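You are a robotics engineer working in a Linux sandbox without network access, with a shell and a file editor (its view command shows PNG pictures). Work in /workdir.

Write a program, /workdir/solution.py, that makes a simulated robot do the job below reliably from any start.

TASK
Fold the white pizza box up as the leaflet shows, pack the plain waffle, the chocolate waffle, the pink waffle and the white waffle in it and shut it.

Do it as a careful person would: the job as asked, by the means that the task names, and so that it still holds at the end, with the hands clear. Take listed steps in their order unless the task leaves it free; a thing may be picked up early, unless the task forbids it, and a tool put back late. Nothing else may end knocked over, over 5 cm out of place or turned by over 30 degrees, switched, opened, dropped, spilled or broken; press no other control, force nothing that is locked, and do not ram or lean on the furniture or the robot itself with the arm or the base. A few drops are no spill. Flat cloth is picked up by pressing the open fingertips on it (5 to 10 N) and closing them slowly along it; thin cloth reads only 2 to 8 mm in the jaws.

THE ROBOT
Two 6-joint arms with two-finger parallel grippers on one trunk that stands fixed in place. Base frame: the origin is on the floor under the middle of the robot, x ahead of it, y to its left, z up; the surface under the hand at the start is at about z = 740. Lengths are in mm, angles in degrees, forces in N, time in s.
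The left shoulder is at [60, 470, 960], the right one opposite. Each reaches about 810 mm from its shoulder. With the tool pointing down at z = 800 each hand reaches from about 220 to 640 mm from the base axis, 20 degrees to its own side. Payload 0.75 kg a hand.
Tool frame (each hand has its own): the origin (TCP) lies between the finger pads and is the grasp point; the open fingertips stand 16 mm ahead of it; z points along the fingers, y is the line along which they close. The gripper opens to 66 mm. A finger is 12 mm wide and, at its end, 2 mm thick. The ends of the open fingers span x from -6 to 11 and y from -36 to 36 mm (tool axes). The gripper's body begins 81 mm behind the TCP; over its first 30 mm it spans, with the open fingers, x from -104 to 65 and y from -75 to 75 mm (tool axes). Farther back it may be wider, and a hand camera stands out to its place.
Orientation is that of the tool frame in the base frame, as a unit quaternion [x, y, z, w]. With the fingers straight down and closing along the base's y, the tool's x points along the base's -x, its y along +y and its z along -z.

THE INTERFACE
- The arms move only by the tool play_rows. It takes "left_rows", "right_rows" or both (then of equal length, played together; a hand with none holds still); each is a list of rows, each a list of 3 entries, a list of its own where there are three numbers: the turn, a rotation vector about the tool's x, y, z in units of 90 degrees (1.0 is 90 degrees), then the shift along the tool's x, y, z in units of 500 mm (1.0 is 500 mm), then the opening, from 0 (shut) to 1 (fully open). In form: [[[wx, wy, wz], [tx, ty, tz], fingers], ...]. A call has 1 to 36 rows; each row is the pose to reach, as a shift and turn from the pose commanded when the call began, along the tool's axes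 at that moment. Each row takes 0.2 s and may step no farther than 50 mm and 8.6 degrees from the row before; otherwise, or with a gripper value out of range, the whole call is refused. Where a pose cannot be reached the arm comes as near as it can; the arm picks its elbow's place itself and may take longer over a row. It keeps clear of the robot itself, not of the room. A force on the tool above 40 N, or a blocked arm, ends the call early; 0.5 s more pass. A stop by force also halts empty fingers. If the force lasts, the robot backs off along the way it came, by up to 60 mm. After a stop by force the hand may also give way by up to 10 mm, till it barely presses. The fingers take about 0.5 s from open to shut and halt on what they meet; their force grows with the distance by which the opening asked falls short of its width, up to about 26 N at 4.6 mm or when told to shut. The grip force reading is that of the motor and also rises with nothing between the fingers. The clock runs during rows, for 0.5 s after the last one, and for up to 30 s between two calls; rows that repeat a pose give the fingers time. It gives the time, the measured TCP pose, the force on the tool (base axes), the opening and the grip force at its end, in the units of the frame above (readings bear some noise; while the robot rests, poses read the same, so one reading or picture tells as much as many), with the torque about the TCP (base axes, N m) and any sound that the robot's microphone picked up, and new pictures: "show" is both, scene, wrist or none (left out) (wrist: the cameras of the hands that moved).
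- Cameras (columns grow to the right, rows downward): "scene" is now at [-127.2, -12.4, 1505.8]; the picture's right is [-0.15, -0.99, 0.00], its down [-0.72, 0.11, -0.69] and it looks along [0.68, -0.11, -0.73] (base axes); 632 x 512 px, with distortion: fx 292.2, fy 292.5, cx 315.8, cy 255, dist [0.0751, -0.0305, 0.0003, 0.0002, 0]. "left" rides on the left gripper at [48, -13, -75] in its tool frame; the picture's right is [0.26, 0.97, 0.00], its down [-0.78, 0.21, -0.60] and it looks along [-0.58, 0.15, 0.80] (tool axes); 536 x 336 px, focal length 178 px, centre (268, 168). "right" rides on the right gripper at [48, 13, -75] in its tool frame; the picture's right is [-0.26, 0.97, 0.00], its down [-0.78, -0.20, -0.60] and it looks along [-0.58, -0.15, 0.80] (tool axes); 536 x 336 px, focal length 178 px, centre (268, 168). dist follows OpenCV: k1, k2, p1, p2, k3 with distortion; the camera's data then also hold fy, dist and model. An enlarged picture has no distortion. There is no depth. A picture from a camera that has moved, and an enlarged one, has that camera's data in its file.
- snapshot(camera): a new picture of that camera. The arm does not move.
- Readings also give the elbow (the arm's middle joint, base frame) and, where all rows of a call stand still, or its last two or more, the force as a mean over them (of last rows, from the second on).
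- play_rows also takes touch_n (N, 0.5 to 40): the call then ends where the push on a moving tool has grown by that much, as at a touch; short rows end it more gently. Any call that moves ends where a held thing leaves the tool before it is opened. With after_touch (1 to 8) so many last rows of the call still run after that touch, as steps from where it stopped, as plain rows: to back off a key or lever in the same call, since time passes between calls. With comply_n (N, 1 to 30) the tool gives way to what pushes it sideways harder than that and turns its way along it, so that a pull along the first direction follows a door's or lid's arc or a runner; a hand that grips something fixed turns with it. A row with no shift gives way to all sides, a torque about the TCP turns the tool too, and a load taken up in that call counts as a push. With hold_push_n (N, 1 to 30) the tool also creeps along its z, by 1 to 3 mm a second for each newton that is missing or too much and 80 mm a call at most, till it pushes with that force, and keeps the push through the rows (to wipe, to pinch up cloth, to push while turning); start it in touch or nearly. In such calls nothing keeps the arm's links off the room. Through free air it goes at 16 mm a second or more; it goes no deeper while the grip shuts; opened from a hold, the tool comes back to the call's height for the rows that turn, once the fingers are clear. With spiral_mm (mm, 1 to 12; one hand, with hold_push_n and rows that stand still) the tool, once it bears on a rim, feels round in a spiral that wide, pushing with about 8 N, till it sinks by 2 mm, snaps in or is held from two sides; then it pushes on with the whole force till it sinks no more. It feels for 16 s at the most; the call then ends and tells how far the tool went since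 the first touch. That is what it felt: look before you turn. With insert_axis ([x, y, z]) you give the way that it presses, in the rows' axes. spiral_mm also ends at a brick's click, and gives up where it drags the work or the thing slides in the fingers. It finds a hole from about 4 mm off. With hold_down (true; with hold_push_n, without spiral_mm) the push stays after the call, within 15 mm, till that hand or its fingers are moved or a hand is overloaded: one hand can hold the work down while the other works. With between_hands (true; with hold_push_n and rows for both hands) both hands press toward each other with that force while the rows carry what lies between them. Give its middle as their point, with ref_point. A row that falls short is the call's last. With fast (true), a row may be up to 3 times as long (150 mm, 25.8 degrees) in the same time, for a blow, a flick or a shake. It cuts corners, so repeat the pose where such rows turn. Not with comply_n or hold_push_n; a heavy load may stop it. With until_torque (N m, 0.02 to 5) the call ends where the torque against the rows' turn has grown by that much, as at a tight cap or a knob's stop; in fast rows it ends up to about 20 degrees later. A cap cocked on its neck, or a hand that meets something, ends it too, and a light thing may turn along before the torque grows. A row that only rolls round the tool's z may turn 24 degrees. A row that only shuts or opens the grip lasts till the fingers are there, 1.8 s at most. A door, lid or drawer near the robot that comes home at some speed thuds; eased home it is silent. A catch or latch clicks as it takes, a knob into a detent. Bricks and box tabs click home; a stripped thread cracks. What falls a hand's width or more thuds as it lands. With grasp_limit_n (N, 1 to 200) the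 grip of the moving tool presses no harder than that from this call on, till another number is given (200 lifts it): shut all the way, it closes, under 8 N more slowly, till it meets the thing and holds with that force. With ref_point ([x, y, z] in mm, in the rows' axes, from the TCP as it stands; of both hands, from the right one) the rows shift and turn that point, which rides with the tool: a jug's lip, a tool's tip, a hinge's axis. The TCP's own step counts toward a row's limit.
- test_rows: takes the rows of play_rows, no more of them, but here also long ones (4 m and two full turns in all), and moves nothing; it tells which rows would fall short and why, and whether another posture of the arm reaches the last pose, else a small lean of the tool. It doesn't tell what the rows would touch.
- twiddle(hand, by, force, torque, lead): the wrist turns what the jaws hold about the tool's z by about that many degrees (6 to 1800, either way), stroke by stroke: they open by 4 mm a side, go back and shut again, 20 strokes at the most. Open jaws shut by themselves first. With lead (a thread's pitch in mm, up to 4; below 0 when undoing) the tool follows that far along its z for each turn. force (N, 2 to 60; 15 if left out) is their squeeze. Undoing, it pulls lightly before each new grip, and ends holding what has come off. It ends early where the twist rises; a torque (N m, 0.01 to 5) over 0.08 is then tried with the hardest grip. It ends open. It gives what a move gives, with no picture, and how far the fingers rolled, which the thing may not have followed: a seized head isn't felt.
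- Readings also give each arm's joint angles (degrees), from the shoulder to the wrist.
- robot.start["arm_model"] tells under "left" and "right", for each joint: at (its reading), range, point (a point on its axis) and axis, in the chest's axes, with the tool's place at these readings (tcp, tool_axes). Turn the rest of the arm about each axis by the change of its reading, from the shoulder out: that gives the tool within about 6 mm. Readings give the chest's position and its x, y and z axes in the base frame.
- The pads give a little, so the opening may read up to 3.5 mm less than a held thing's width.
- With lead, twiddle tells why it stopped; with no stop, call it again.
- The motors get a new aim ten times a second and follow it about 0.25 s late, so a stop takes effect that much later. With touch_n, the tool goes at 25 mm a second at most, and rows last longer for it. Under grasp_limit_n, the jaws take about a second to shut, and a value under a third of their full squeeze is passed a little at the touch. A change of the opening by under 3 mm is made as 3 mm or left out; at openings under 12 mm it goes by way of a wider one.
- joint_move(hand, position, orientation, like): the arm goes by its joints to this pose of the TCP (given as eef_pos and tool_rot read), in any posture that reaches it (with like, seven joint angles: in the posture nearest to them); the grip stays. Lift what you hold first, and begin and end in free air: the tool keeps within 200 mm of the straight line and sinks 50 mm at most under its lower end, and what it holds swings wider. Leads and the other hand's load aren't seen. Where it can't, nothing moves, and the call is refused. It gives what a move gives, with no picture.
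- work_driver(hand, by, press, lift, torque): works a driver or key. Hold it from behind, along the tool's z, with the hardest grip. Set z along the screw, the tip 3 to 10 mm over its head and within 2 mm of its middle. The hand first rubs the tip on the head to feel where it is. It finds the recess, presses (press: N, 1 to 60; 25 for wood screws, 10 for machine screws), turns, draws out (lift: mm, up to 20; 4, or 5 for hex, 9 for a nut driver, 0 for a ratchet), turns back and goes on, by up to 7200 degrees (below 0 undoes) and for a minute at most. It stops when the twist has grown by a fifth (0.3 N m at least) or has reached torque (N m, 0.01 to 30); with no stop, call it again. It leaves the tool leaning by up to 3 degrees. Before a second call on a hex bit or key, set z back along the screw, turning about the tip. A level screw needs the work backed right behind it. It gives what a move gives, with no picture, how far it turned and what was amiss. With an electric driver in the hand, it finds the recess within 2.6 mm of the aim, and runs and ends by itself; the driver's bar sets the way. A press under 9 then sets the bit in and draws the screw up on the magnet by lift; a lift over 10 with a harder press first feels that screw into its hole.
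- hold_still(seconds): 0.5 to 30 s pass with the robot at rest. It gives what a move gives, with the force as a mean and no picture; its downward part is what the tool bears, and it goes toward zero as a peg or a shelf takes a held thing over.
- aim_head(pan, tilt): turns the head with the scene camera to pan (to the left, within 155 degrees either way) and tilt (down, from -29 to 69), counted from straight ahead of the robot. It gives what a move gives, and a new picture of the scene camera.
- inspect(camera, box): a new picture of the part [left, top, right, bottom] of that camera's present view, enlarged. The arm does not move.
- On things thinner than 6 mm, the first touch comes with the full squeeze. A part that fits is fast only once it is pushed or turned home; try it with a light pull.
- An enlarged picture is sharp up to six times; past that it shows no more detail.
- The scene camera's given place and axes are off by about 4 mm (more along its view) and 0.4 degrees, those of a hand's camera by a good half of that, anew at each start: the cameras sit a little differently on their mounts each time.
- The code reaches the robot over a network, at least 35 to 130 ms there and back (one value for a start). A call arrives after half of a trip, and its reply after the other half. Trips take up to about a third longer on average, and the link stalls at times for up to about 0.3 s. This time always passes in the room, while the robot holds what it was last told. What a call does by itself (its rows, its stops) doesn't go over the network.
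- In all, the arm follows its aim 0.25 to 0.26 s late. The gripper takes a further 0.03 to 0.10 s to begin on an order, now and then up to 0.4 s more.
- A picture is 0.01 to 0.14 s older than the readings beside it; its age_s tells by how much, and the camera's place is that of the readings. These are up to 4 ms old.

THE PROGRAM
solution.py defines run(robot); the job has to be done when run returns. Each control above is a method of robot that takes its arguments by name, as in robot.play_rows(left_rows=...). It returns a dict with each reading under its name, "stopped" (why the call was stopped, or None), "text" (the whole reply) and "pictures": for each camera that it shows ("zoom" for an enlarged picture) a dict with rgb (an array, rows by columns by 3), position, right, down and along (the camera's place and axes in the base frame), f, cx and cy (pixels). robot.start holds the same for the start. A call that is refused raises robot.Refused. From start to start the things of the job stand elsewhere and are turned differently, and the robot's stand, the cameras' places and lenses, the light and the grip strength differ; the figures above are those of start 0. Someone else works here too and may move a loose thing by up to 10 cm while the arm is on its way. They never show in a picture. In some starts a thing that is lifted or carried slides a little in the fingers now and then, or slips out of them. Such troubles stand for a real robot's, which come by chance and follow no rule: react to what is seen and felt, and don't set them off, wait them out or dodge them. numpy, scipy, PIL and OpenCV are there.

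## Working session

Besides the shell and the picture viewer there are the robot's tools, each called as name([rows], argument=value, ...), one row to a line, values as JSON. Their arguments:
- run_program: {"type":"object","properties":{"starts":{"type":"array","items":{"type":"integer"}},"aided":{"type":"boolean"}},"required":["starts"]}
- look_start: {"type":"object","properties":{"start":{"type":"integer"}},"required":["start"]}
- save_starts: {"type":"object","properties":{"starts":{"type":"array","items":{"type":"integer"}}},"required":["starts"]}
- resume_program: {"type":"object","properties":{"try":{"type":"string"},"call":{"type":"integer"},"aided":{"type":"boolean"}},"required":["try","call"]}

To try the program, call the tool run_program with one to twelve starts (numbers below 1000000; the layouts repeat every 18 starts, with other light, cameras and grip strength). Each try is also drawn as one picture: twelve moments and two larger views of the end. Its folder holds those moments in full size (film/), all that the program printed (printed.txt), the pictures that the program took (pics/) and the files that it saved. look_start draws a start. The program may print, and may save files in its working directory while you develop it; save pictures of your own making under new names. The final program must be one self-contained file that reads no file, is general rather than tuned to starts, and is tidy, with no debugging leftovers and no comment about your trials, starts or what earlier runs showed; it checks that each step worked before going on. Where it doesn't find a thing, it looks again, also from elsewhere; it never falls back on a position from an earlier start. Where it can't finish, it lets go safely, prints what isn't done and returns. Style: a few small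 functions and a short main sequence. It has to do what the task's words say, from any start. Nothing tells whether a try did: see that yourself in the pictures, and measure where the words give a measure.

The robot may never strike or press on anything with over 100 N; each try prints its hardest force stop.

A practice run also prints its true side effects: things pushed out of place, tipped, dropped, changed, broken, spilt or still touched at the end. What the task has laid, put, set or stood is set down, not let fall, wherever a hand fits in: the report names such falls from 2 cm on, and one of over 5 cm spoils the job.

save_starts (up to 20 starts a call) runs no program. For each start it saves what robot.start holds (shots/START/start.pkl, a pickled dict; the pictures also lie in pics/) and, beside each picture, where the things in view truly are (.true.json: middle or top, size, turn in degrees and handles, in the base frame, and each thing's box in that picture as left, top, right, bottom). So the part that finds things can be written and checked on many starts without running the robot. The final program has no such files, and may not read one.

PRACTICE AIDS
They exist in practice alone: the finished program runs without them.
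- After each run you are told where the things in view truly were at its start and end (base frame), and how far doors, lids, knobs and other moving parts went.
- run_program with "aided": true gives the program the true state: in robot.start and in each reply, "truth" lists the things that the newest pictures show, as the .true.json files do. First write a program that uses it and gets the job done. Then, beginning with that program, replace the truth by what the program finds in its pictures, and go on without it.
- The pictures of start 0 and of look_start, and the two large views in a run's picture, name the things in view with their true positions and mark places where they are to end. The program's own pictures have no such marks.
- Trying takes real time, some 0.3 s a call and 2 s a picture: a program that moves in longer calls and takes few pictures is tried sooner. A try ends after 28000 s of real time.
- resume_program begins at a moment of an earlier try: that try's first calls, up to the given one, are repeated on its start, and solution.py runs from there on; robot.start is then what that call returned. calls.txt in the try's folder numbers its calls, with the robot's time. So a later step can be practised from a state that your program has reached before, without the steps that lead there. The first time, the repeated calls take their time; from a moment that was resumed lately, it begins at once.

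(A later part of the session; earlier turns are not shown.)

```bash
cd /workdir && cat src/05*.py src/06*.py src/07*.py
```

```text
# ---------------------------------------------------------------- the box as hinged panels

def mirrored(half):
    return half + [(-x, y) for x, y in half[::-1]]


# name: the panel it hangs on, a point of the crease, the way out from the crease, and the corners on the flat blank
PANELS = {
    "floor": (None, None, None, mirrored([(106.5, -79), (106.5, 79)])),
    "front": ("floor", (0, -79), (0, -1), mirrored([(108, -129), (108, -79)])),
    "ledge": ("front", (0, -129), (0, -1), mirrored([(104, -135.5), (104, -129)])),
    "liner": ("ledge", (0, -135.5), (0, -1), mirrored([(101.5, -183.5), (104, -135.5)])),
    "back": ("floor", (0, 79), (0, 1), mirrored([(107, 79), (107, 129.3)])),
    "lid": ("back", (0, 129.3), (0, 1), mirrored([(102.4, 129.3), (102.4, 277.2)])),
    "flap": ("lid", (0, 277.2), (0, 1), mirrored([(97.5, 277.2), (86, 317.8)])),
}
for hand, s in (("right ", 1), ("left ", -1)):
    for name, parent, crease, outward, corners in (
            ("side", "floor", (106.5, 0), (1, 0), [(106.5, -75.7), (157, -75.7), (157, 75.7), (106.5, 75.7)]),
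            ("front ear", hand + "side", (125, -75.7), (0, -1),
             [(110, -75.7), (110, -135.4), (145, -135.4), (155, -115.4), (155, -75.7)]),
            ("back ear", hand + "side", (125, 75.7), (0, 1), [(110, 75.7), (155, 75.7), (155, 113), (145, 133), (110, 133)]),
            ("wing", "lid", (102.4, 218), (1, 0),
             [(102.4, 136), (110, 137), (120, 143), (132, 158), (144.5, 182), (144.5, 254), (102.4, 270)])):
        PANELS[hand + name] = (parent, (s * crease[0], crease[1]), (s * outward[0], outward[1]),
                               [(s * x, y) for x, y in corners[::s]])


class Box:
    """Where the box stands (x, y, yaw) and how far each panel is folded."""

    def __init__(self, pose, **folds):
        self.pose = vec(*pose)
        self.folds = dict.fromkeys(PANELS, 0.0) | folds

    def frame(self, name="floor"):
        """The turn and shift that take a panel from the flat blank to where it is."""
        parent, crease, outward, _ = PANELS[name]
        if parent is None:
            return turn(UP, self.pose[2]), vec(*self.pose[:2], TABLE)
        (R, t), pivot = self.frame(parent), vec(*crease, CARD / 2)
        fold = turn((outward[1], -outward[0], 0), self.folds[name])
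        return R @ fold, t + R @ (pivot - fold @ pivot)

    def point(self, points, name="floor"):
        R, t = self.frame(name)
        return np.asarray(points, float) @ R.T + t

    def way(self, direction, name="floor"):
        return self.frame(name)[0] @ direction

    def crease(self, name, along=0):
        """A point of a panel's crease, the way out along the unfolded panel, and the way that it folds."""
        parent, at, outward, _ = PANELS[name]
        out, up = self.way(vec(*outward, 0), parent), self.way(UP, parent)
        return self.point((*at, CARD / 2), parent) + along * np.cross(out, up), out, up

    def rims(self):
        return np.concatenate([self.point(RIMS[name][0][::3], name) for name in PANELS])

    def changed(self, names, by):
        """The box shifted and turned by the first three numbers, the named panels folded on by the others."""
        return Box(self.pose + by[:3], **self.folds | {name: self.folds[name] + d for name, d in zip(names, by[3:])})

    def pale(self, eye, rays):
        """Which rays from the eye end on a face of the card, not on a cut edge, in a slot or beside the box."""
        nearest, pale = np.full(len(rays), np.inf), np.zeros(len(rays), bool)
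        for name, (normals, bounds, covered) in SOLIDS.items():
            R, t = self.frame(name)
            start, ways = R.T @ (eye - t), rays @ R
            rate = ways @ normals.T + 1e-12
            meet = (bounds - normals @ start) / rate
            entry = np.where(rate < 0, meet, -np.inf)
            depth = entry.max(1)
            hit = (depth < np.where(rate > 0, meet, np.inf).min(1)) & (depth < nearest) & (depth > 0)
            x, y, _ = (start + depth[:, None] * ways).T
            slot = (name == "floor") & (np.abs(np.abs(x) - 59) < 18) & (np.abs(y + 72.35) < 2.35)
            nearest[hit], pale[hit] = depth[hit], (covered[entry.argmax(1)] & ~slot)[hit]
        return pale


def solid(name):
    """The planes that bound a panel, and which of them are covered with paper."""
    corners = np.array(PANELS[name][3], float)
    sides = np.roll(corners, -1, 0) - corners
    outward = unit(sides[:, ::-1] * (1, -1))
    joined = [any(cv2.pointPolygonTest(np.float32(other[3]), tuple(point), False) > 0 for other in PANELS.values())
              for point in corners + sides / 2 + outward]
    return (np.vstack([np.column_stack([outward, np.zeros(len(corners))]), UP, -UP]),
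            np.r_[(outward * corners).sum(1), CARD, 0], np.array(joined + [True, True]))


def both_rims(name):
    """Points on the rims of both faces of a panel, and the directions along the rims."""
    parts = [rim(np.array(PANELS[name][3], float))] + [rim(slot, 3) for slot in SLOTS if name == "floor"]
    points, along, _ = map(np.concatenate, zip(*parts))
    return np.vstack([points, points - CARD * UP]), np.vstack([along, along])


SOLIDS = {name: solid(name) for name in PANELS}
RIMS = {name: both_rims(name) for name in PANELS}


def outline(view, box, names=PANELS):
    """The rim points where pale card should end in the picture: panel by panel, and their pixels and ways out."""
    owner = np.concatenate([[name] * len(RIMS[name][0]) for name in names])
    flat = np.concatenate([RIMS[name][0] for name in names])
    points = np.concatenate([box.point(RIMS[name][0], name) for name in names])
    along = np.concatenate([RIMS[name][1] @ box.frame(name)[0].T for name in names])
    rays = points - view.place
    aside = np.cross(along, unit(rays))
    before, beyond = (box.pale(view.place, rays + step * unit(aside)) for step in (-0.4, 0.4))
    at, across = view.normals(points, along, np.where(before[:, None], aside, -aside))
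    past_robot = view.place[0] + rays[:, 0] / rays[:, 2] * (PLATFORM[1] - view.place[2]) > PLATFORM[0] + 8
    keep = (before != beyond) & view.shows(at) & (np.linalg.norm(aside, axis=1) > 0.3) & past_robot
    return owner[keep], flat[keep], at[keep], across[keep]


def contrast(view, at, across, span=1.5):
    fall = sample(view.paleness, at - span * across) - sample(view.paleness, at + span * across)
    return np.clip(fall / 0.2, 0, 1)


def placed_on(box, owner, flat):
    points = np.empty_like(flat)
    for name in set(owner):
        points[owner == name] = box.point(flat[owner == name], name)
    return points


def riders(name):
    """A panel and all that hang on it."""
    return [name] + [far for near, panel in PANELS.items() if panel[0] == name for far in riders(near)]


def scan_folds(view, box, guesses, inertia=0):
    """The guess at some folds, the first of them nearest the floor, under which their edges are best seen."""
    def support(guess):
        _, _, at, across = outline(view, Box(box.pose, **box.folds | guess), riders(next(iter(guess))))
        return (contrast(view, at, across) - 0.3).sum() - inertia * sum(abs(guess[name] - box.folds[name]) for name in guess)
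    return max(guesses, key=support)


def scan_pose(view, box, shift, yaw):
    """The pose within these bounds at which the box's edges are best seen."""
    owner, flat, at, across = outline(view, box)
    points = (placed_on(box, owner, flat) - (*box.pose[:2], 0))[::3]
    shifts = np.array([(x, y, 0) for x, y in product(np.arange(-shift, shift + 1, 4.0), repeat=2)])

    def support(by):
        moved = points @ turn(UP, by).T + (*box.pose[:2], 0) + shifts[:, None]
        scores = contrast(view, view.pixel(moved), across[::3] @ turn(UP, by)[:2, :2], 3.5).sum(1)
        return scores.max(), (*shifts[scores.argmax(), :2], by)
    return box.pose + max(map(support, np.arange(-yaw, yaw + 0.1, 1.5)))[1]


def fit_box(view, box, names, reaches):
    """The box that best lies on the picture's edges if these panels may move, and the share of its edges seen there."""
    guess = box
    for reach in reaches:
        owner, flat, at, across = outline(view, box)
        found, ok = view.edges(at, across, reach, view.paleness)
        if ok.sum() < 20:
            return box, 0
        so_far = np.array([box.folds[name] - guess.folds[name] for name in names])

        def residuals(by):
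            points = placed_on(box.changed(names, by), owner[ok], flat[ok])
            return np.r_[misses(view, points, found[ok], across[ok]), (by[3:] + so_far) / 6]
        fit = least_squares(residuals, np.zeros(3 + len(names)), loss="soft_l1" if reach > 3 else "cauchy", f_scale=0.6,
                            max_nfev=8)
        box = box.changed(names, fit.x)
    return box, (np.abs(fit.fun[:ok.sum()]) < 1.2).sum() / len(at)


def sighting(rig, box, guesses, shift, yaw):
    """The box as a new picture shows it, within these bounds of its last pose, and the share of its edges that agree."""
    view = rig.zoom(box.rims(), 12 + shift / 2)
    seen, _ = fit_box(view, Box(scan_pose(view, box, shift, yaw), **box.folds), (), (5, 3))
    if guesses:
        seen.folds |= scan_folds(view, seen, guesses)
    bent = [name for name, (parent, *_) in PANELS.items() if abs(seen.folds[name]) > 3 or seen.folds.get(parent, 0) > 30]
    for name in bent:
        span = 30 if "ear" in name and seen.folds[name] < 30 else 15
        seen.folds |= scan_folds(view, seen, [{name: seen.folds[name] + by} for by in range(-span, span + 1, 3)], 0.15)
    return fit_box(view, seen, bent, (2.5, 2))


def look(rig, box, guesses=()):
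    """Brings the box up to date from a picture; the guesses are for panels that have just been moved."""
    park(rig)
    seen, share = sighting(rig, box, guesses, 16, 6)
    for viewpoint in VIEWPOINTS:
        if share < 0.6:
            rig.face(*viewpoint)
            seen, share = sighting(rig, sighting(rig, box, guesses, 140, 36)[0], guesses, 8, 3)
    if share < 0.6:
        raise Trouble("the box cannot be made out")
    box.pose, box.folds = seen.pose, seen.folds


# ---------------------------------------------------------------- measuring the robot against the blank

VIEWPOINTS = [(0.0, 55.0), (-18.0, 48.0), (18.0, 62.0)]
SIGHTS = [(-110, 120, 10, 0, 0), (110, 110, 25, 20, 45), (0, 150, 15, -30, -50),
          (-60, 100, 30, 35, -80), (70, 100, 25, -35, 80), (20, 130, 5, 0, 20)]
LIKELY_ERROR = np.r_[[3.0] * 6, [8.0] * 3, [0.4] * 3, [2.5] * 3, [0.3] * 3]


def park(rig):
    for arm in rig.arms:
        place = vec(290, -400 * arm.side, 1010)
        if np.linalg.norm(arm.aim[0] - place) > 1:
            rig.jump(arm, place, leaning(15 * arm.side, 10))


def fingers_in(view):
    """Where the dark fingers hide the picture of a hand's camera."""
    dark = (cv2.GaussianBlur(view.rgb, (0, 0), 1).max(2) < 0.42 * np.percentile(view.rgb, 90)).astype(np.uint8)
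    dark[:100] = 0
    return cv2.dilate(cv2.morphologyEx(dark, cv2.MORPH_OPEN, np.ones((7, 7))), np.ones((13, 13)))


def sighted_rim(view, pose, span):
    """The blank's edges as found by a camera that may be turned by `span` from its given axes."""
    edge, hidden = rim_at(pose), fingers_in(view)
    at, across = view.normals(*edge)
    near = view.shows(at, -20)
    rays = (edge[0][near] - view.place) @ view.axes
    grid = np.stack(np.meshgrid(*[np.arange(-span, span + 0.1)] * 3), -1).reshape(-1, 3)
    turned = rays @ spin(grid)
    at = turned[..., :2] / np.maximum(turned[..., 2:], 1) * view.focal + view.centre
    light = gaussian_filter(view.light, 1.3)
    drop = np.clip(sample(light, at - 2.5 * across[near]) - sample(light, at + 2.5 * across[near]), -0.3, 0.3)
    nudge = np.r_[0, 0, 0, view.axes @ grid[(drop * view.shows(at) * (sample(hidden, at) == 0)).sum(1).argmax()]]
    for reach in (7, 4, 2.5, 2):
        at, across = view.nudged(nudge).normals(*edge)
        found, ok = view.edges(at, across, reach)
        ok &= sample(hidden, at) == 0
        seen = edge[0][ok], found[ok], across[ok]
        fit = least_squares(lambda n: np.r_[misses(view.nudged(n), *seen), n * ([0.03] * 3 + [0.1] * 3)], nudge,
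                            loss="cauchy", f_scale=max(0.4, reach / 5))
        nudge = fit.x
    return seen, (np.abs(fit.fun) < 0.8).sum()


def fit_arm(arm, sights):
    """Sets the arm's error to what best explains its pictures; gives the share of edge points that agree."""
    def residuals(error):
        return np.concatenate([misses(arm.camera(view, q, error), *seen) for view, q, seen in sights]
                              + [0.5 * error / LIKELY_ERROR])
    for scale in (3, 0.5):
        fit = least_squares(residuals, arm.error, loss="cauchy", f_scale=scale, x_scale=LIKELY_ERROR)
        arm.error = fit.x
    return np.mean(np.abs(fit.fun) < 0.8)


def calibrate(rig, arm, pose):
    """Shows the blank to the hand's camera from several sides; tells whether one error of the arm explains it all."""
    middle, sights, agreement = placed(pose, (0, 66, 0)), [], 0
    for aside, height, lean, swing, roll in SIGHTS:
        p = vec(middle[0] - 70, middle[1] + aside - 40 * arm.side, TABLE + height)
        R = leaning(bearing(p - arm.shoulder) + swing, lean, roll)
        while arm.joints(p, R) is None or arm.joints(p, R)[2] < 50:
            p[:2] += 20 * unit(arm.shoulder - p)[:2]
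        rig.jump(arm, p, R)
        rig.call("hold_still", seconds=0.5)
        view = rig.glance(arm)
        seen, count = sighted_rim(view, pose, 7 if len(sights) < 2 else 3)
        if count > 60:
            sights.append((view, arm.q, seen))
            agreement = fit_arm(arm, sights)
    return len(sights) >= 4 and agreement > 0.7


def fit_head(view, pose):
    """The blank's pose and the camera's nudge that best explain a picture, and the share of the outline that agrees."""
    best = np.r_[pose, np.zeros(6)]
    for reach in (5, 3, 2):
        at, across = view.nudged(best[3:]).normals(*rim_at(best[:3]))
        found, ok = view.edges(at, across, reach)
        fit = least_squares(lambda v: np.r_[misses(view.nudged(v[3:]), placed(v[:3], BLANK_RIM[0][ok]), found[ok], across[ok]),
                                            v[3:] * ([0.25] * 3 + [3] * 3)], best, loss="cauchy", f_scale=reach / 5)
        best = fit.x
    return best[:3], best[3:], (np.abs(fit.fun[:-6]) < 1.2).sum() / len(at)


def survey(rig):
    """Finds the flat blank, and corrects the scene camera by the blank's known size."""
    for viewpoint in VIEWPOINTS:
        rig.face(*viewpoint)
        pose = fit_rim(rig.scene, rough_blank(rig.scene), (3, 2))
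        view = rig.zoom(rim_at(pose)[0])
        pose, nudge, share = fit_head(view, fit_rim(view, pose, (8, 4, 2)))
        if share > 0.6:
            rig.head_error = nudge.reshape(2, 3) @ rig.scene.axes
            return Box(pose)
    raise Trouble("the flat box cannot be found")


def set_up(rig):
    """Finds the box and measures both arms against it, again if it was moved meanwhile."""
    park(rig)
    box = survey(rig)
    rig.white = np.median(rig.scene.from_above(*(c + np.arange(-40.0, 40) for c in box.pose[:2]), TABLE + CARD), (0, 1))
    look(rig, box)
    for arm in rig.arms:
        for _ in range(3):
            before, arm.error = box.pose, np.zeros(18)
            explained = calibrate(rig, arm, before)
            look(rig, box)
            if explained and np.abs(box.pose - before).max() < 1.5:
                break
        else:
            raise Trouble(f"the {arm.name} arm cannot be measured")
    return box


# ---------------------------------------------------------------- choosing how a hand comes at its work

HAND = np.array([(0, 0, -55, 28), (0, 52, -97, 24), (0, -52, -97, 24), (0, 0, -105, 38), (-72, 0, -100, 34),
                 (46, 0, -92, 22), (-30, 0, -140, 40), (0, 0, -150, 40), (0, 0, -200, 42)], float)
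SLANTS = [vec(x, y, 1) for x, y in product(np.tan(np.radians(np.arange(-44, 45, 11))), repeat=2) if np.hypot(x, y) < 1.1]


def bulk(arm, p, R, q):
    """The hand and the forearm as balls (x, y, z, radius)."""
    upper = turn(UP, arm.side * q[0]) @ turn(Y, q[1])
    elbow, wrist = arm.shoulder + upper @ vec(60, 0, 300), p - 200 * R[:, 2]
    forearm = [(*(wrist + t * (elbow - wrist)), 40) for t in (0.2, 0.4, 0.6)]
    return np.vstack([np.column_stack([p + HAND[:, :3] @ R.T, HAND[:, 3]]), forearm])


def bulk_along(arm, poses):
    return np.vstack([bulk(arm, p, R, arm.joints(p, R)) for p, R, *_ in poses])


def gap(balls, others):
    return (np.linalg.norm(balls[:, None, :3] - others[:, :3], axis=2) - balls[:, 3:] - others[:, 3]).min()


def awkwardness(arm, poses, card=None, other=None, room=18):
    """How hard the poses are on the arm, and how near they bring it to the robot, the table, the card and the other arm."""
    joints = [arm.joints(p, R) for p, R, *_ in poses]
    if any(q is None for q in joints):
        return np.inf
    low, high = np.min(joints, 0), np.abs(joints).max(0)
    balls = np.vstack([bulk(arm, p, R, q) for (p, R, *_), q in zip(poses, joints)])
    beyond, height = np.maximum(balls[:, [0, 2]] - PLATFORM, 0), balls[:, 2] - balls[:, 3] - TABLE
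    wanting = [3 * (22 - low[4]), 62 - low[2], high[5] - 130, high[3] - 90, high[4] - 105,
               6 * (room - (np.linalg.norm(beyond, axis=1) - balls[:, 3]).min()), 4 * (15 - height.min())]
    if card is not None:
        offsets = (balls[:, None, :3] - card) ** 2
        astray = offsets[..., :2].sum(2).min(1) > 60 ** 2    # beside the box other things may lie
        wanting += [3 * (8 - (np.sqrt(offsets.sum(2).min(1)) - balls[:, 3]).min()), 3 * (40 - height[astray].min(initial=40))]
    if other is not None:
        wanting.append(2 * (35 - gap(balls, other)))
    return np.maximum(wanting, 0).sum()


def cheapest(options):
    """Of options (cost, ...), the one that costs least."""
    return min(options, key=lambda option: option[0])


def feasible(option):
    if option[0] > 200:
        raise Trouble("there is no way for the hand to get there")
    return option[1:]


def easiest(choices, cost):
    return feasible(cheapest((cost(*choice), *choice) for choice in choices))


def tip_at(point, R):
    """The pose with the shut fingertips at a point, or as low as they come over the card there."""
    return vec(*point[:2], max(point[2], TABLE + CARD + droop(R))) - R @ fingertip(), R


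def approach(arm, box, points, behind=None, other=None, room=18):
    """The cost and the poses of the shut hand along points, leaning by the vectors `behind` (degrees) if it can."""
    card, each = box.rims(), np.arange(len(points))
    keys = np.unique(np.linspace(0, each[-1], 4).round().astype(int))

    def cost(k, slant, closing):
        upright = 0.25 * np.degrees(np.arccos(unit(slant)[2]))
        back = 0 if behind is None else sum(max(0, np.linalg.norm(b) - np.degrees(np.arctan(slant @ unit(b))))
                                           for b in behind[k] if b.any())
        return upright + back + awkwardness(arm, [tip_at(points[k], attitude(-slant, closing))], card, other, room)

    def course(closing):
        chosen = np.array([min(SLANTS, key=lambda slant: cost(k, slant, closing)) for k in keys])
        slants = np.column_stack([np.interp(each, keys, part) for part in chosen.T])
        return (max(cost(k, slants[k], closing) for k in each),
                [tip_at(point, attitude(-slant, closing)) for point, slant in zip(points, slants)])
    return cheapest(course(box.way(d)) for d in (X, -X, Y, -Y))


def pin(arm, box, spots, other):
    """The cost and the pose of pressing shut fingertips on one of these spots of the box, out of the other arm's way."""
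    options = [approach(arm, box, [box.point(spot)], other=other, room=40) for spot in spots]
    return cheapest((cost + 3 * k, poses[0]) for k, (cost, poses) in enumerate(options))
```

```bash
cd /workdir && cat src/08*.py src/09*.py
```

```text
# ---------------------------------------------------------------- basic moves

NEAR, FAR = 435, 385    # how far ahead the box stands for work on its near and on its far half
PACKING = vec(370, -62, 0)


def come_down(rig, arm, p, R, width, height=65):
    """Brings the hand from its own side over a pose and lowers it there, the last millimetres slowly."""
    rig.jump(arm, arm.above(p, R, height + 55, 60), R)
    rig.move(arm, (arm.above(p, R, height, 0), R, width), (), (p + 8 * UP,), pace=14)
    rig.move(arm, (p + UP,), (p,), pace=3)


def rise(rig, arm, height=65):
    p, R, *_ = arm.aim
    rig.move(arm, (None, None, None, FREE), (p + 5 * UP,), (arm.above(p, R, height, 0),),
             (arm.above(p, R, height + 40, 50),), pace=20)


def press(rig, arm, force):
    """Pushes down with about this force; the joints' friction adds a few newtons to the reading."""
    push = max(0.5 * force, -arm.aim[3][2])
    for _ in range(3):
        rig.move(arm, (None, None, None, -push * UP), (), pace=2)
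        missing = force + 4 - arm.force[2]
        if abs(missing) < 3:
            break
        push = np.clip(push + 0.8 * missing, 0.2 * force, 1.4 * force)


def carry(rig, paths, most=6):
    """Leads the hands through steps against a springy load, pushing harder where they lag; backs out of a jam."""
    extra = dict.fromkeys(paths, FREE)
    for first in range(1, max(map(len, paths.values())) + 3, 3):
        part = {arm: [path[min(k, len(path) - 1)] for k in range(first, first + 3)] for arm, path in paths.items()}
        part = {arm: [(p, R, width, push + extra[arm]) for p, R, width, push in part[arm]] for arm in paths}
        try:
            rig.play({arm: arm.steps(*part[arm], pace=12) for arm in paths})
            if max(np.hypot(*arm.force[:2]) for arm in paths) > 21:
                raise Trouble("the card has jammed")
        except Slip:
            rig.play({arm: arm.steps(part[arm][-1] if arm in paths else arm.aim, pace=12) for arm in rig.arms})
        except Trouble:
            rig.play({arm: arm.steps(*[(*step[:3], FREE) for step in path[:first][::-1]], pace=12) for arm, path in paths.items()})
            raise
        for arm in paths:
            extra[arm] = capped(extra[arm] + 0.6 * arm.lacking(), most)


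def let_go(rig):
    """Takes the hands off the work, back along their fingers, and parks them."""
    for arm in sorted(rig.arms, key=lambda arm: -arm.width):
        p, R = arm.pose()
        if p[2] < TABLE + 200:
            with suppress(Trouble):
                rig.move(arm, (p, R, None, FREE))
                rig.grip(arm, min(arm.width + 14, OPEN) if arm.width > 1 else 0)
            with suppress(Trouble):
                rig.move(arm, (p - 30 * R[:, 2], R), pace=10)
            with suppress(Trouble):
                rise(rig, arm)
    with suppress(Trouble):
        park(rig)


def achieve(rig, box, goal, done, act, guesses=(), tries=4):
    """Acts and looks until the goal is seen to be met; `act` is told how often it has been tried."""
    for tried in range(tries):
        if done():
            return
        try:
            act(tried)
        except Trouble:
            let_go(rig)
        look(rig, box, guesses)
    if not done():
        raise Trouble(f"could not {goal}")


def standing(box):
    return [name for name in ("left side", "right side", "front") if box.folds[name] > 66]


def tow(rig, box, goal):
    """Takes a standing wall between the fingers and draws the box over the table by it."""
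    change = vec(*(goal - box.pose)[:2], wrap(goal[2] - box.pose[2]))
    count = int(max(np.abs(change * (1, 1, 2.5)).max() / 10, 1)) + 1
    stages = [Box(box.pose + change * t, **box.folds) for t in np.linspace(0, 1, count)]

    def poses(name, along, aside, finger, stages):
        for stage in stages:
            crease, out, up = stage.crease(name, along)
            yield crease + 36 * up - 3 * (name == "front") * out, turn(out, aside) @ attitude(-up, finger * out)

    def cost(arm, name, along, aside, finger):
        return (awkwardness(arm, list(poses(name, along, aside, finger, stages[::5] + stages[-1:])))
                + 0.3 * abs(aside) + 0.2 * abs(along) + 3 * min(box.folds[name] - 85, 0))
    arm, *stance = easiest(product(rig.arms, standing(box), (0, 30, -30), range(-40, 41, 10), (-1, 1)), cost)
    path = list(poses(*stance, stages))
    come_down(rig, arm, path[0][0] + 6 * box.crease(stance[0])[1], path[0][1], 56)
    rig.move(arm, (*path[0], 0), (), (), (), grasp_limit_n=200)
    if not 0.8 < arm.width < 12:
        raise Trouble("the wall is not between the fingers")
    try:
        rig.move(arm, *path, (), pace=10)
    finally:
        p, R = arm.pose()
        box.pose = stages[np.argmin([np.linalg.norm(p - at) + np.linalg.norm(spin_of(R.T @ S)) for at, S in path])].pose
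    rig.grip(arm, 44)
    rise(rig, arm)


def bring(rig, box, goal):
    there = lambda: np.abs(goal - box.pose)[:2].max() < 14 and abs(wrap(goal[2] - box.pose[2])) < 5
    achieve(rig, box, "move the box", lambda: there() or not standing(box), lambda _: tow(rig, box, goal))


def lid_is_left(box):
    return box.way(Y)[1] > 0


def station(rig, box, name):
    """Where the arms can best work on a panel, with all the card clear of the waffles."""
    far = name == "flap" or name.startswith("right" if lid_is_left(box) else "left")
    ahead = FAR if far else NEAR - 15 * (name == "liner")
    if not lid_is_left(box):
        return vec(ahead, max(120, rig.clear + 318), 180)
    if box.folds["front"] > 80:
        return vec(ahead, max(PACKING[1], rig.clear + 95), 0)
    return vec(ahead - 30, max(20, rig.clear + 197), 0)


# ---------------------------------------------------------------- folding a panel

# A panel's length; where along its crease it may be pinched, and where pushed; the angles that it is carried through
# and the fingertip's distance from the crease at each; how stiff it is; how long it is held; the least it must keep.
Fold = namedtuple("Fold", "length grips places angles radii strength dwell enough")
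FOLDS = {
    "side": Fold(50.5, (0, 30, -30, 55, -55), (45, -45), (5, 9, 48, 90, 150), (53, 45.5, 44.5, 43, 38), 1, 10, 77),
    "ear": Fold(None, (), (0,), (-56, -38, 90, 155), (49, 49, 45, 44), 0.4, 0.5, 75),
    "liner": Fold(48, (0,), (), (), (), None, None, None),
    "wing": Fold(42, (0, 15, -15), (0, 20, -20), (5, 9, 48, 90, 170), (44.5, 37, 36, 35, 32), 1, 2, 86),
    "flap": Fold(41, (0, 15, -15), (0, 20, -20), (5, 9, 48, 90, 122), (43.5, 36, 35, 34, 31), 1, 2, 56),
}
FLOOR_SPOTS = [(0, 30, 0), (0, -30, 0), (0, 62, 0), (0, -62, 0), (40, 50, 0), (-40, 50, 0), (40, -50, 0), (-40, -50, 0)]
LID_SPOTS = [(0, 200, 0), (0, 170, 0), (30, 200, 0), (-30, 200, 0)]
LEVELS = (-2.4, -2.8, -2.1)    # tilts of the pinching hand, so that its outer finger is just clear of the table


def fold_of(name):
    return FOLDS[name.split()[-1]]


def pinching(box, name, along, lean, finger, tilt, inset, width, clear=0):
    """The pose of a hand whose inner fingertip stands just inside a panel's crease."""
    crease, out, _ = box.crease(name, along)
    R = turn(np.cross(out, UP), tilt) @ turn(out, lean) @ attitude(-UP, finger * out)
    return crease - inset * out + (CARD / 2 + clear + droop(R)) * UP - R @ fingertip(-finger, width), R


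def plan_pinch(rig, box, name):
    fold, card = fold_of(name), box.rims()

    def cost(arm, along, lean, finger):
        poses = [pinching(box, name, along, lean, finger, tilt, 5, min(fold.length + 16, OPEN)) for tilt in (-3, 15, 30, 38, 46)]
        return abs(lean) + 3 * fold.grips.index(along) + awkwardness(arm, poses, card)
    return cheapest((cost(*choice), *choice) for choice in product(rig.arms, fold.grips, range(-30, 31, 5), (-1, 1)))


def pinch_up(rig, box, name, level):
    """One fingertip pins the card just inside a flat panel's crease, the other meets the panel's edge and takes it up."""
    arm, *stance = feasible(plan_pinch(rig, box, name))
    length = fold_of(name).length
    wide = min(length + 17, OPEN)
    inset = wide - length - 5.5
    hand = lambda tilt, width, clear=0: pinching(box, name, *stance, tilt, inset, width, clear)
    come_down(rig, arm, *hand(level, wide), wide)
    press(rig, arm, 24)
    rig.move(arm, hand(level, length + inset - 3))
    rig.grip(arm, 0, 13)
    if arm.width < length - 2:
        raise Trouble("the finger has missed the edge")
    with suppress(Slip):
        rig.move(arm, *[(*hand(tilt, arm.width - tilt / 10), 0, arm.aim[3] * np.interp(tilt, (25, 46), (1, 0.6)))
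                        for tilt in np.linspace(level, 46, 11)[1:]], pace=45)
    p, R = arm.pose()
    rig.move(arm, (p, R, arm.width + 1, FREE), (p + 4 * UP,), (p + 10 * UP, R, wide), hand(0, wide, 14), pace=12, grasp_limit_n=200)
    rise(rig, arm)


def lift(rig, box, name):
    """Breaks a flat panel's crease, so that a finger gets under it."""
    def act(tried):
        bring(rig, box, station(rig, box, name))
        pinch_up(rig, box, name, LEVELS[tried % 3])
    achieve(rig, box, f"get the {name} off the table", lambda: box.folds[name] > 12, act,
            [{name: angle} for angle in range(0, 40, 4)], 12)


def plan_sweep(rig, box, name):
    """The cost of sweeping a panel round, the arm for it with its steps, and the other hand's pose."""
    fold, on_lid = fold_of(name), PANELS[name][0] == "lid"
    box = Box(box.pose, **box.folds | {"back": 0, "lid": 0})
    first = max(fold.angles[0], box.folds[name] - 34)
    course = np.linspace(first, fold.angles[-1], int((fold.angles[-1] - first) / 8) + 2)
    reach = np.interp(course, fold.angles, fold.radii)
    climb = np.interp(course, (-5, 60), (-7, 8)) * ("ear" in name)    # rubbing upward keeps an ear's corner off the floor

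    def option(arm, along):
        crease, out, up = box.crease(name, along)
        spokes = [c * out + s * up for c, s in zip(*polar(course))]
        fronts = [c * up - s * out for c, s in zip(*polar(course))]
        points = [crease + r * spoke - 3.5 * front + z * UP for r, spoke, front, z in zip(reach, spokes, fronts, climb)]
        level = lambda v: unit(v * (1, 1, 0) + 1e-3 * out)
        behind = [[10 * level(-front), level(spoke) * np.interp(angle, (30, 90), (25, 0)) * ("ear" in name)]
                  for angle, spoke, front in zip(course, spokes, fronts)]
        cost, poses = approach(arm, box, points, behind)
        if cost > 200:
            return (cost,)
        more, pinning = pin(rig.other(arm), box, LID_SPOTS if on_lid else FLOOR_SPOTS, bulk_along(arm, poses))
        pushes = [front * fold.strength * (1.3 * max(angle, 0) + 29) / r for front, angle, r in zip(fronts, course, reach)]
        return cost + more + 3 * fold.places.index(along), arm, [(*pose, 0, push) for pose, push in zip(poses, pushes)], pinning
    return cheapest(option(*choice) for choice in product(rig.arms, fold.places))


def sweep(rig, box, name):
    """One hand pins the box, the other comes from behind a panel and carries it well past its place."""
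    arm, path, pinning = feasible(plan_sweep(rig, box, name))
    other, height = rig.other(arm), 65 + 1.5 * max(box.folds["back"], 0)
    come_down(rig, other, *pinning, 0, height)
    press(rig, other, 20)
    come_down(rig, arm, *path[0][:2], 0)
    carry(rig, {arm: path})
    rig.call("hold_still", seconds=fold_of(name).dwell)
    rig.move(arm, *[(p, R, 0, FREE) for p, R, *_ in path[-2:len(path) // 3:-2]], pace=12)
    rise(rig, arm)
    rise(rig, other, height)


def fold_in(rig, box, name):
    def act(_):
        bring(rig, box, station(rig, box, name))
        sweep(rig, box, name)
    achieve(rig, box, f"fold the {name}", lambda: box.folds[name] > fold_of(name).enough, act,
            [{name: angle} for angle in range(-32 * ("ear" in name), 120, 4)])


# ---------------------------------------------------------------- the front wall

# steps; front, ledge, liner; the fingertip's place on the liner; lean of the hand; opening; outer finger's gap; push
ROLL = course_of([(0, -9, 2, 20, 52, 40, 0, 0, 0), (2, -7, 2, 20, 42, 40, 0, 0, 0), (6, 10, 5, 26, 40, 40, 0, 0, 0.7),
                  (12, 40, 10, 38, 38, 35, 0, 0, 1.5), (17, 65, 13, 46, 37, 30, 0, 30, 2.5),
                  (22, 80, 17, 58, 36, 25, 66, 20, 3.5), (27, 86, 22, 75, 36, 18, 66, 8, 4.5), (33, 88, 40, 90, 37, 6, 66, 1, 6),
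                  (39, 90, 60, 88, 52, 0, 66, 1, 0), (42, 90, 60, 88, 52, 0, 66, 1, 0), (48, 90, 60, 118, 42, 0, 66, 0, 0)])
LOCKED = {"front": 90, "ledge": 80, "liner": 100}
LOOSE = [{"front": front, "ledge": ledge, "liner": liner}
         for front in range(0, 81, 8) for ledge, liner in ((0, 20), (10, 35), (25, 45), (45, 45), (25, 70), (50, 65))]


def roll_over(rig, box):
    """One finger carries the liner up and over, the other comes down outside the front wall; gives the arm, pinching."""
    bent = vec(*(box.folds[name] for name in LOCKED))
    course = ROLL.copy()
    if bent[0] > 15:    # sprung back from an earlier go: the open hand comes from above
        course = course[np.searchsorted(ROLL[:, 0], min(bent[0], 60) - 16):]
        course[:, 1:3] = np.maximum(course[:, 1:3], bent[1:])
        course[:, 5:7] = np.column_stack([[OPEN] * len(course), np.maximum(course[:, 6], 1.3 * (86 - course[:, 0]))])

    def steps(aside, finger):
        for front, ledge, liner, reach, lean, widest, gap, push in course:
            stage = Box(box.pose, front=front, ledge=ledge, liner=liner)
            tip, inward = stage.point((0, -135.5 - reach, -1), "liner"), box.way(Y)
            R = turn(inward, aside) @ turn(box.way(X), lean) @ attitude(-UP, finger * inward)
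            width = np.clip(((tip - box.point((0, -80.5, 0))) @ inward + gap) / polar(lean)[0], 0, widest)
            tip[2] = max(tip[2], TABLE + CARD + droop(R))
            yield tip - R @ fingertip(finger, width), R, width, push * stage.way(UP, "liner")
    arm, *stance = easiest(product(rig.arms, range(-30, 31, 10), (-1, 1)),
                           lambda arm, *c: abs(c[0]) + awkwardness(arm, list(steps(*c))[::3]))
    path, other = list(steps(*stance)), rig.other(arm)
    pinning, = feasible(pin(other, box, [(0, 20, 0), (0, 40, 0), (0, 60, 0)], bulk_along(arm, path[:-12])))
    come_down(rig, other, *pinning, 0)
    press(rig, other, 20)
    come_down(rig, arm, *path[0][:3])
    carry(rig, {arm: path[:-6]}, 8)
    rig.move(arm, *path[-6:], (None, None, 0), (), pace=12, grasp_limit_n=200)
    for _ in range(3):
        if arm.width > 12:    # the tabs drag on the floor
            rig.move(arm, (arm.aim[0] + 3 * UP, None, arm.width + 3), (None, None, 0), (), ())
    if not 5 < arm.width < 12:
        raise Trouble("the front wall has not rolled over")
    rise(rig, other)
    return arm


def click_tabs(rig, box, arm):
    """The other hand presses on the pinched wall, and the pinch is eased until the tabs find their slots."""
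    other, rolled = rig.other(arm), Box(box.pose, **box.folds | LOCKED)
    (p, R), = feasible(pin(other, rolled, [(85, -75, 56.5), (-85, -75, 56.5)], bulk_along(arm, [arm.aim])))
    rig.jump(other, other.above(*other.aim[:2], 30, 80), other.aim[1])
    come_down(rig, other, p, R, 0, 50)
    for force in (8, 16, 24):
        rig.move(other, (p - force / 10 * UP, None, None, -force * UP), (), pace=2)
    for width in (11, 0, 11, 0, 12, 0, 11, 0, 13, 0, 11):
        if not rig.clicks:
            rig.grip(arm, width)
    rig.move(other, (p, None, None, FREE), pace=2)
    rise(rig, other)


def lock_front(rig, box):
    def act(_):
        bring(rig, box, station(rig, box, "liner"))
        with suppress(Trouble):    # sides that lean out hold the ears up in the liner's way
            achieve(rig, box, "square the sides", lambda: min(box.folds["left side"], box.folds["right side"]) > 82,
                    lambda _: tow(rig, box, box.pose), tries=2)
        rig.clicks = 0
        arm = roll_over(rig, box)
        if not rig.clicks:
            click_tabs(rig, box, arm)
        rig.grip(arm, 30)
        rise(rig, arm)
    lift(rig, box, "liner")
    achieve(rig, box, "lock the front wall", lambda: rig.clicks > 0 and box.folds["front"] > 80, act, [LOCKED] + LOOSE, 5)
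```

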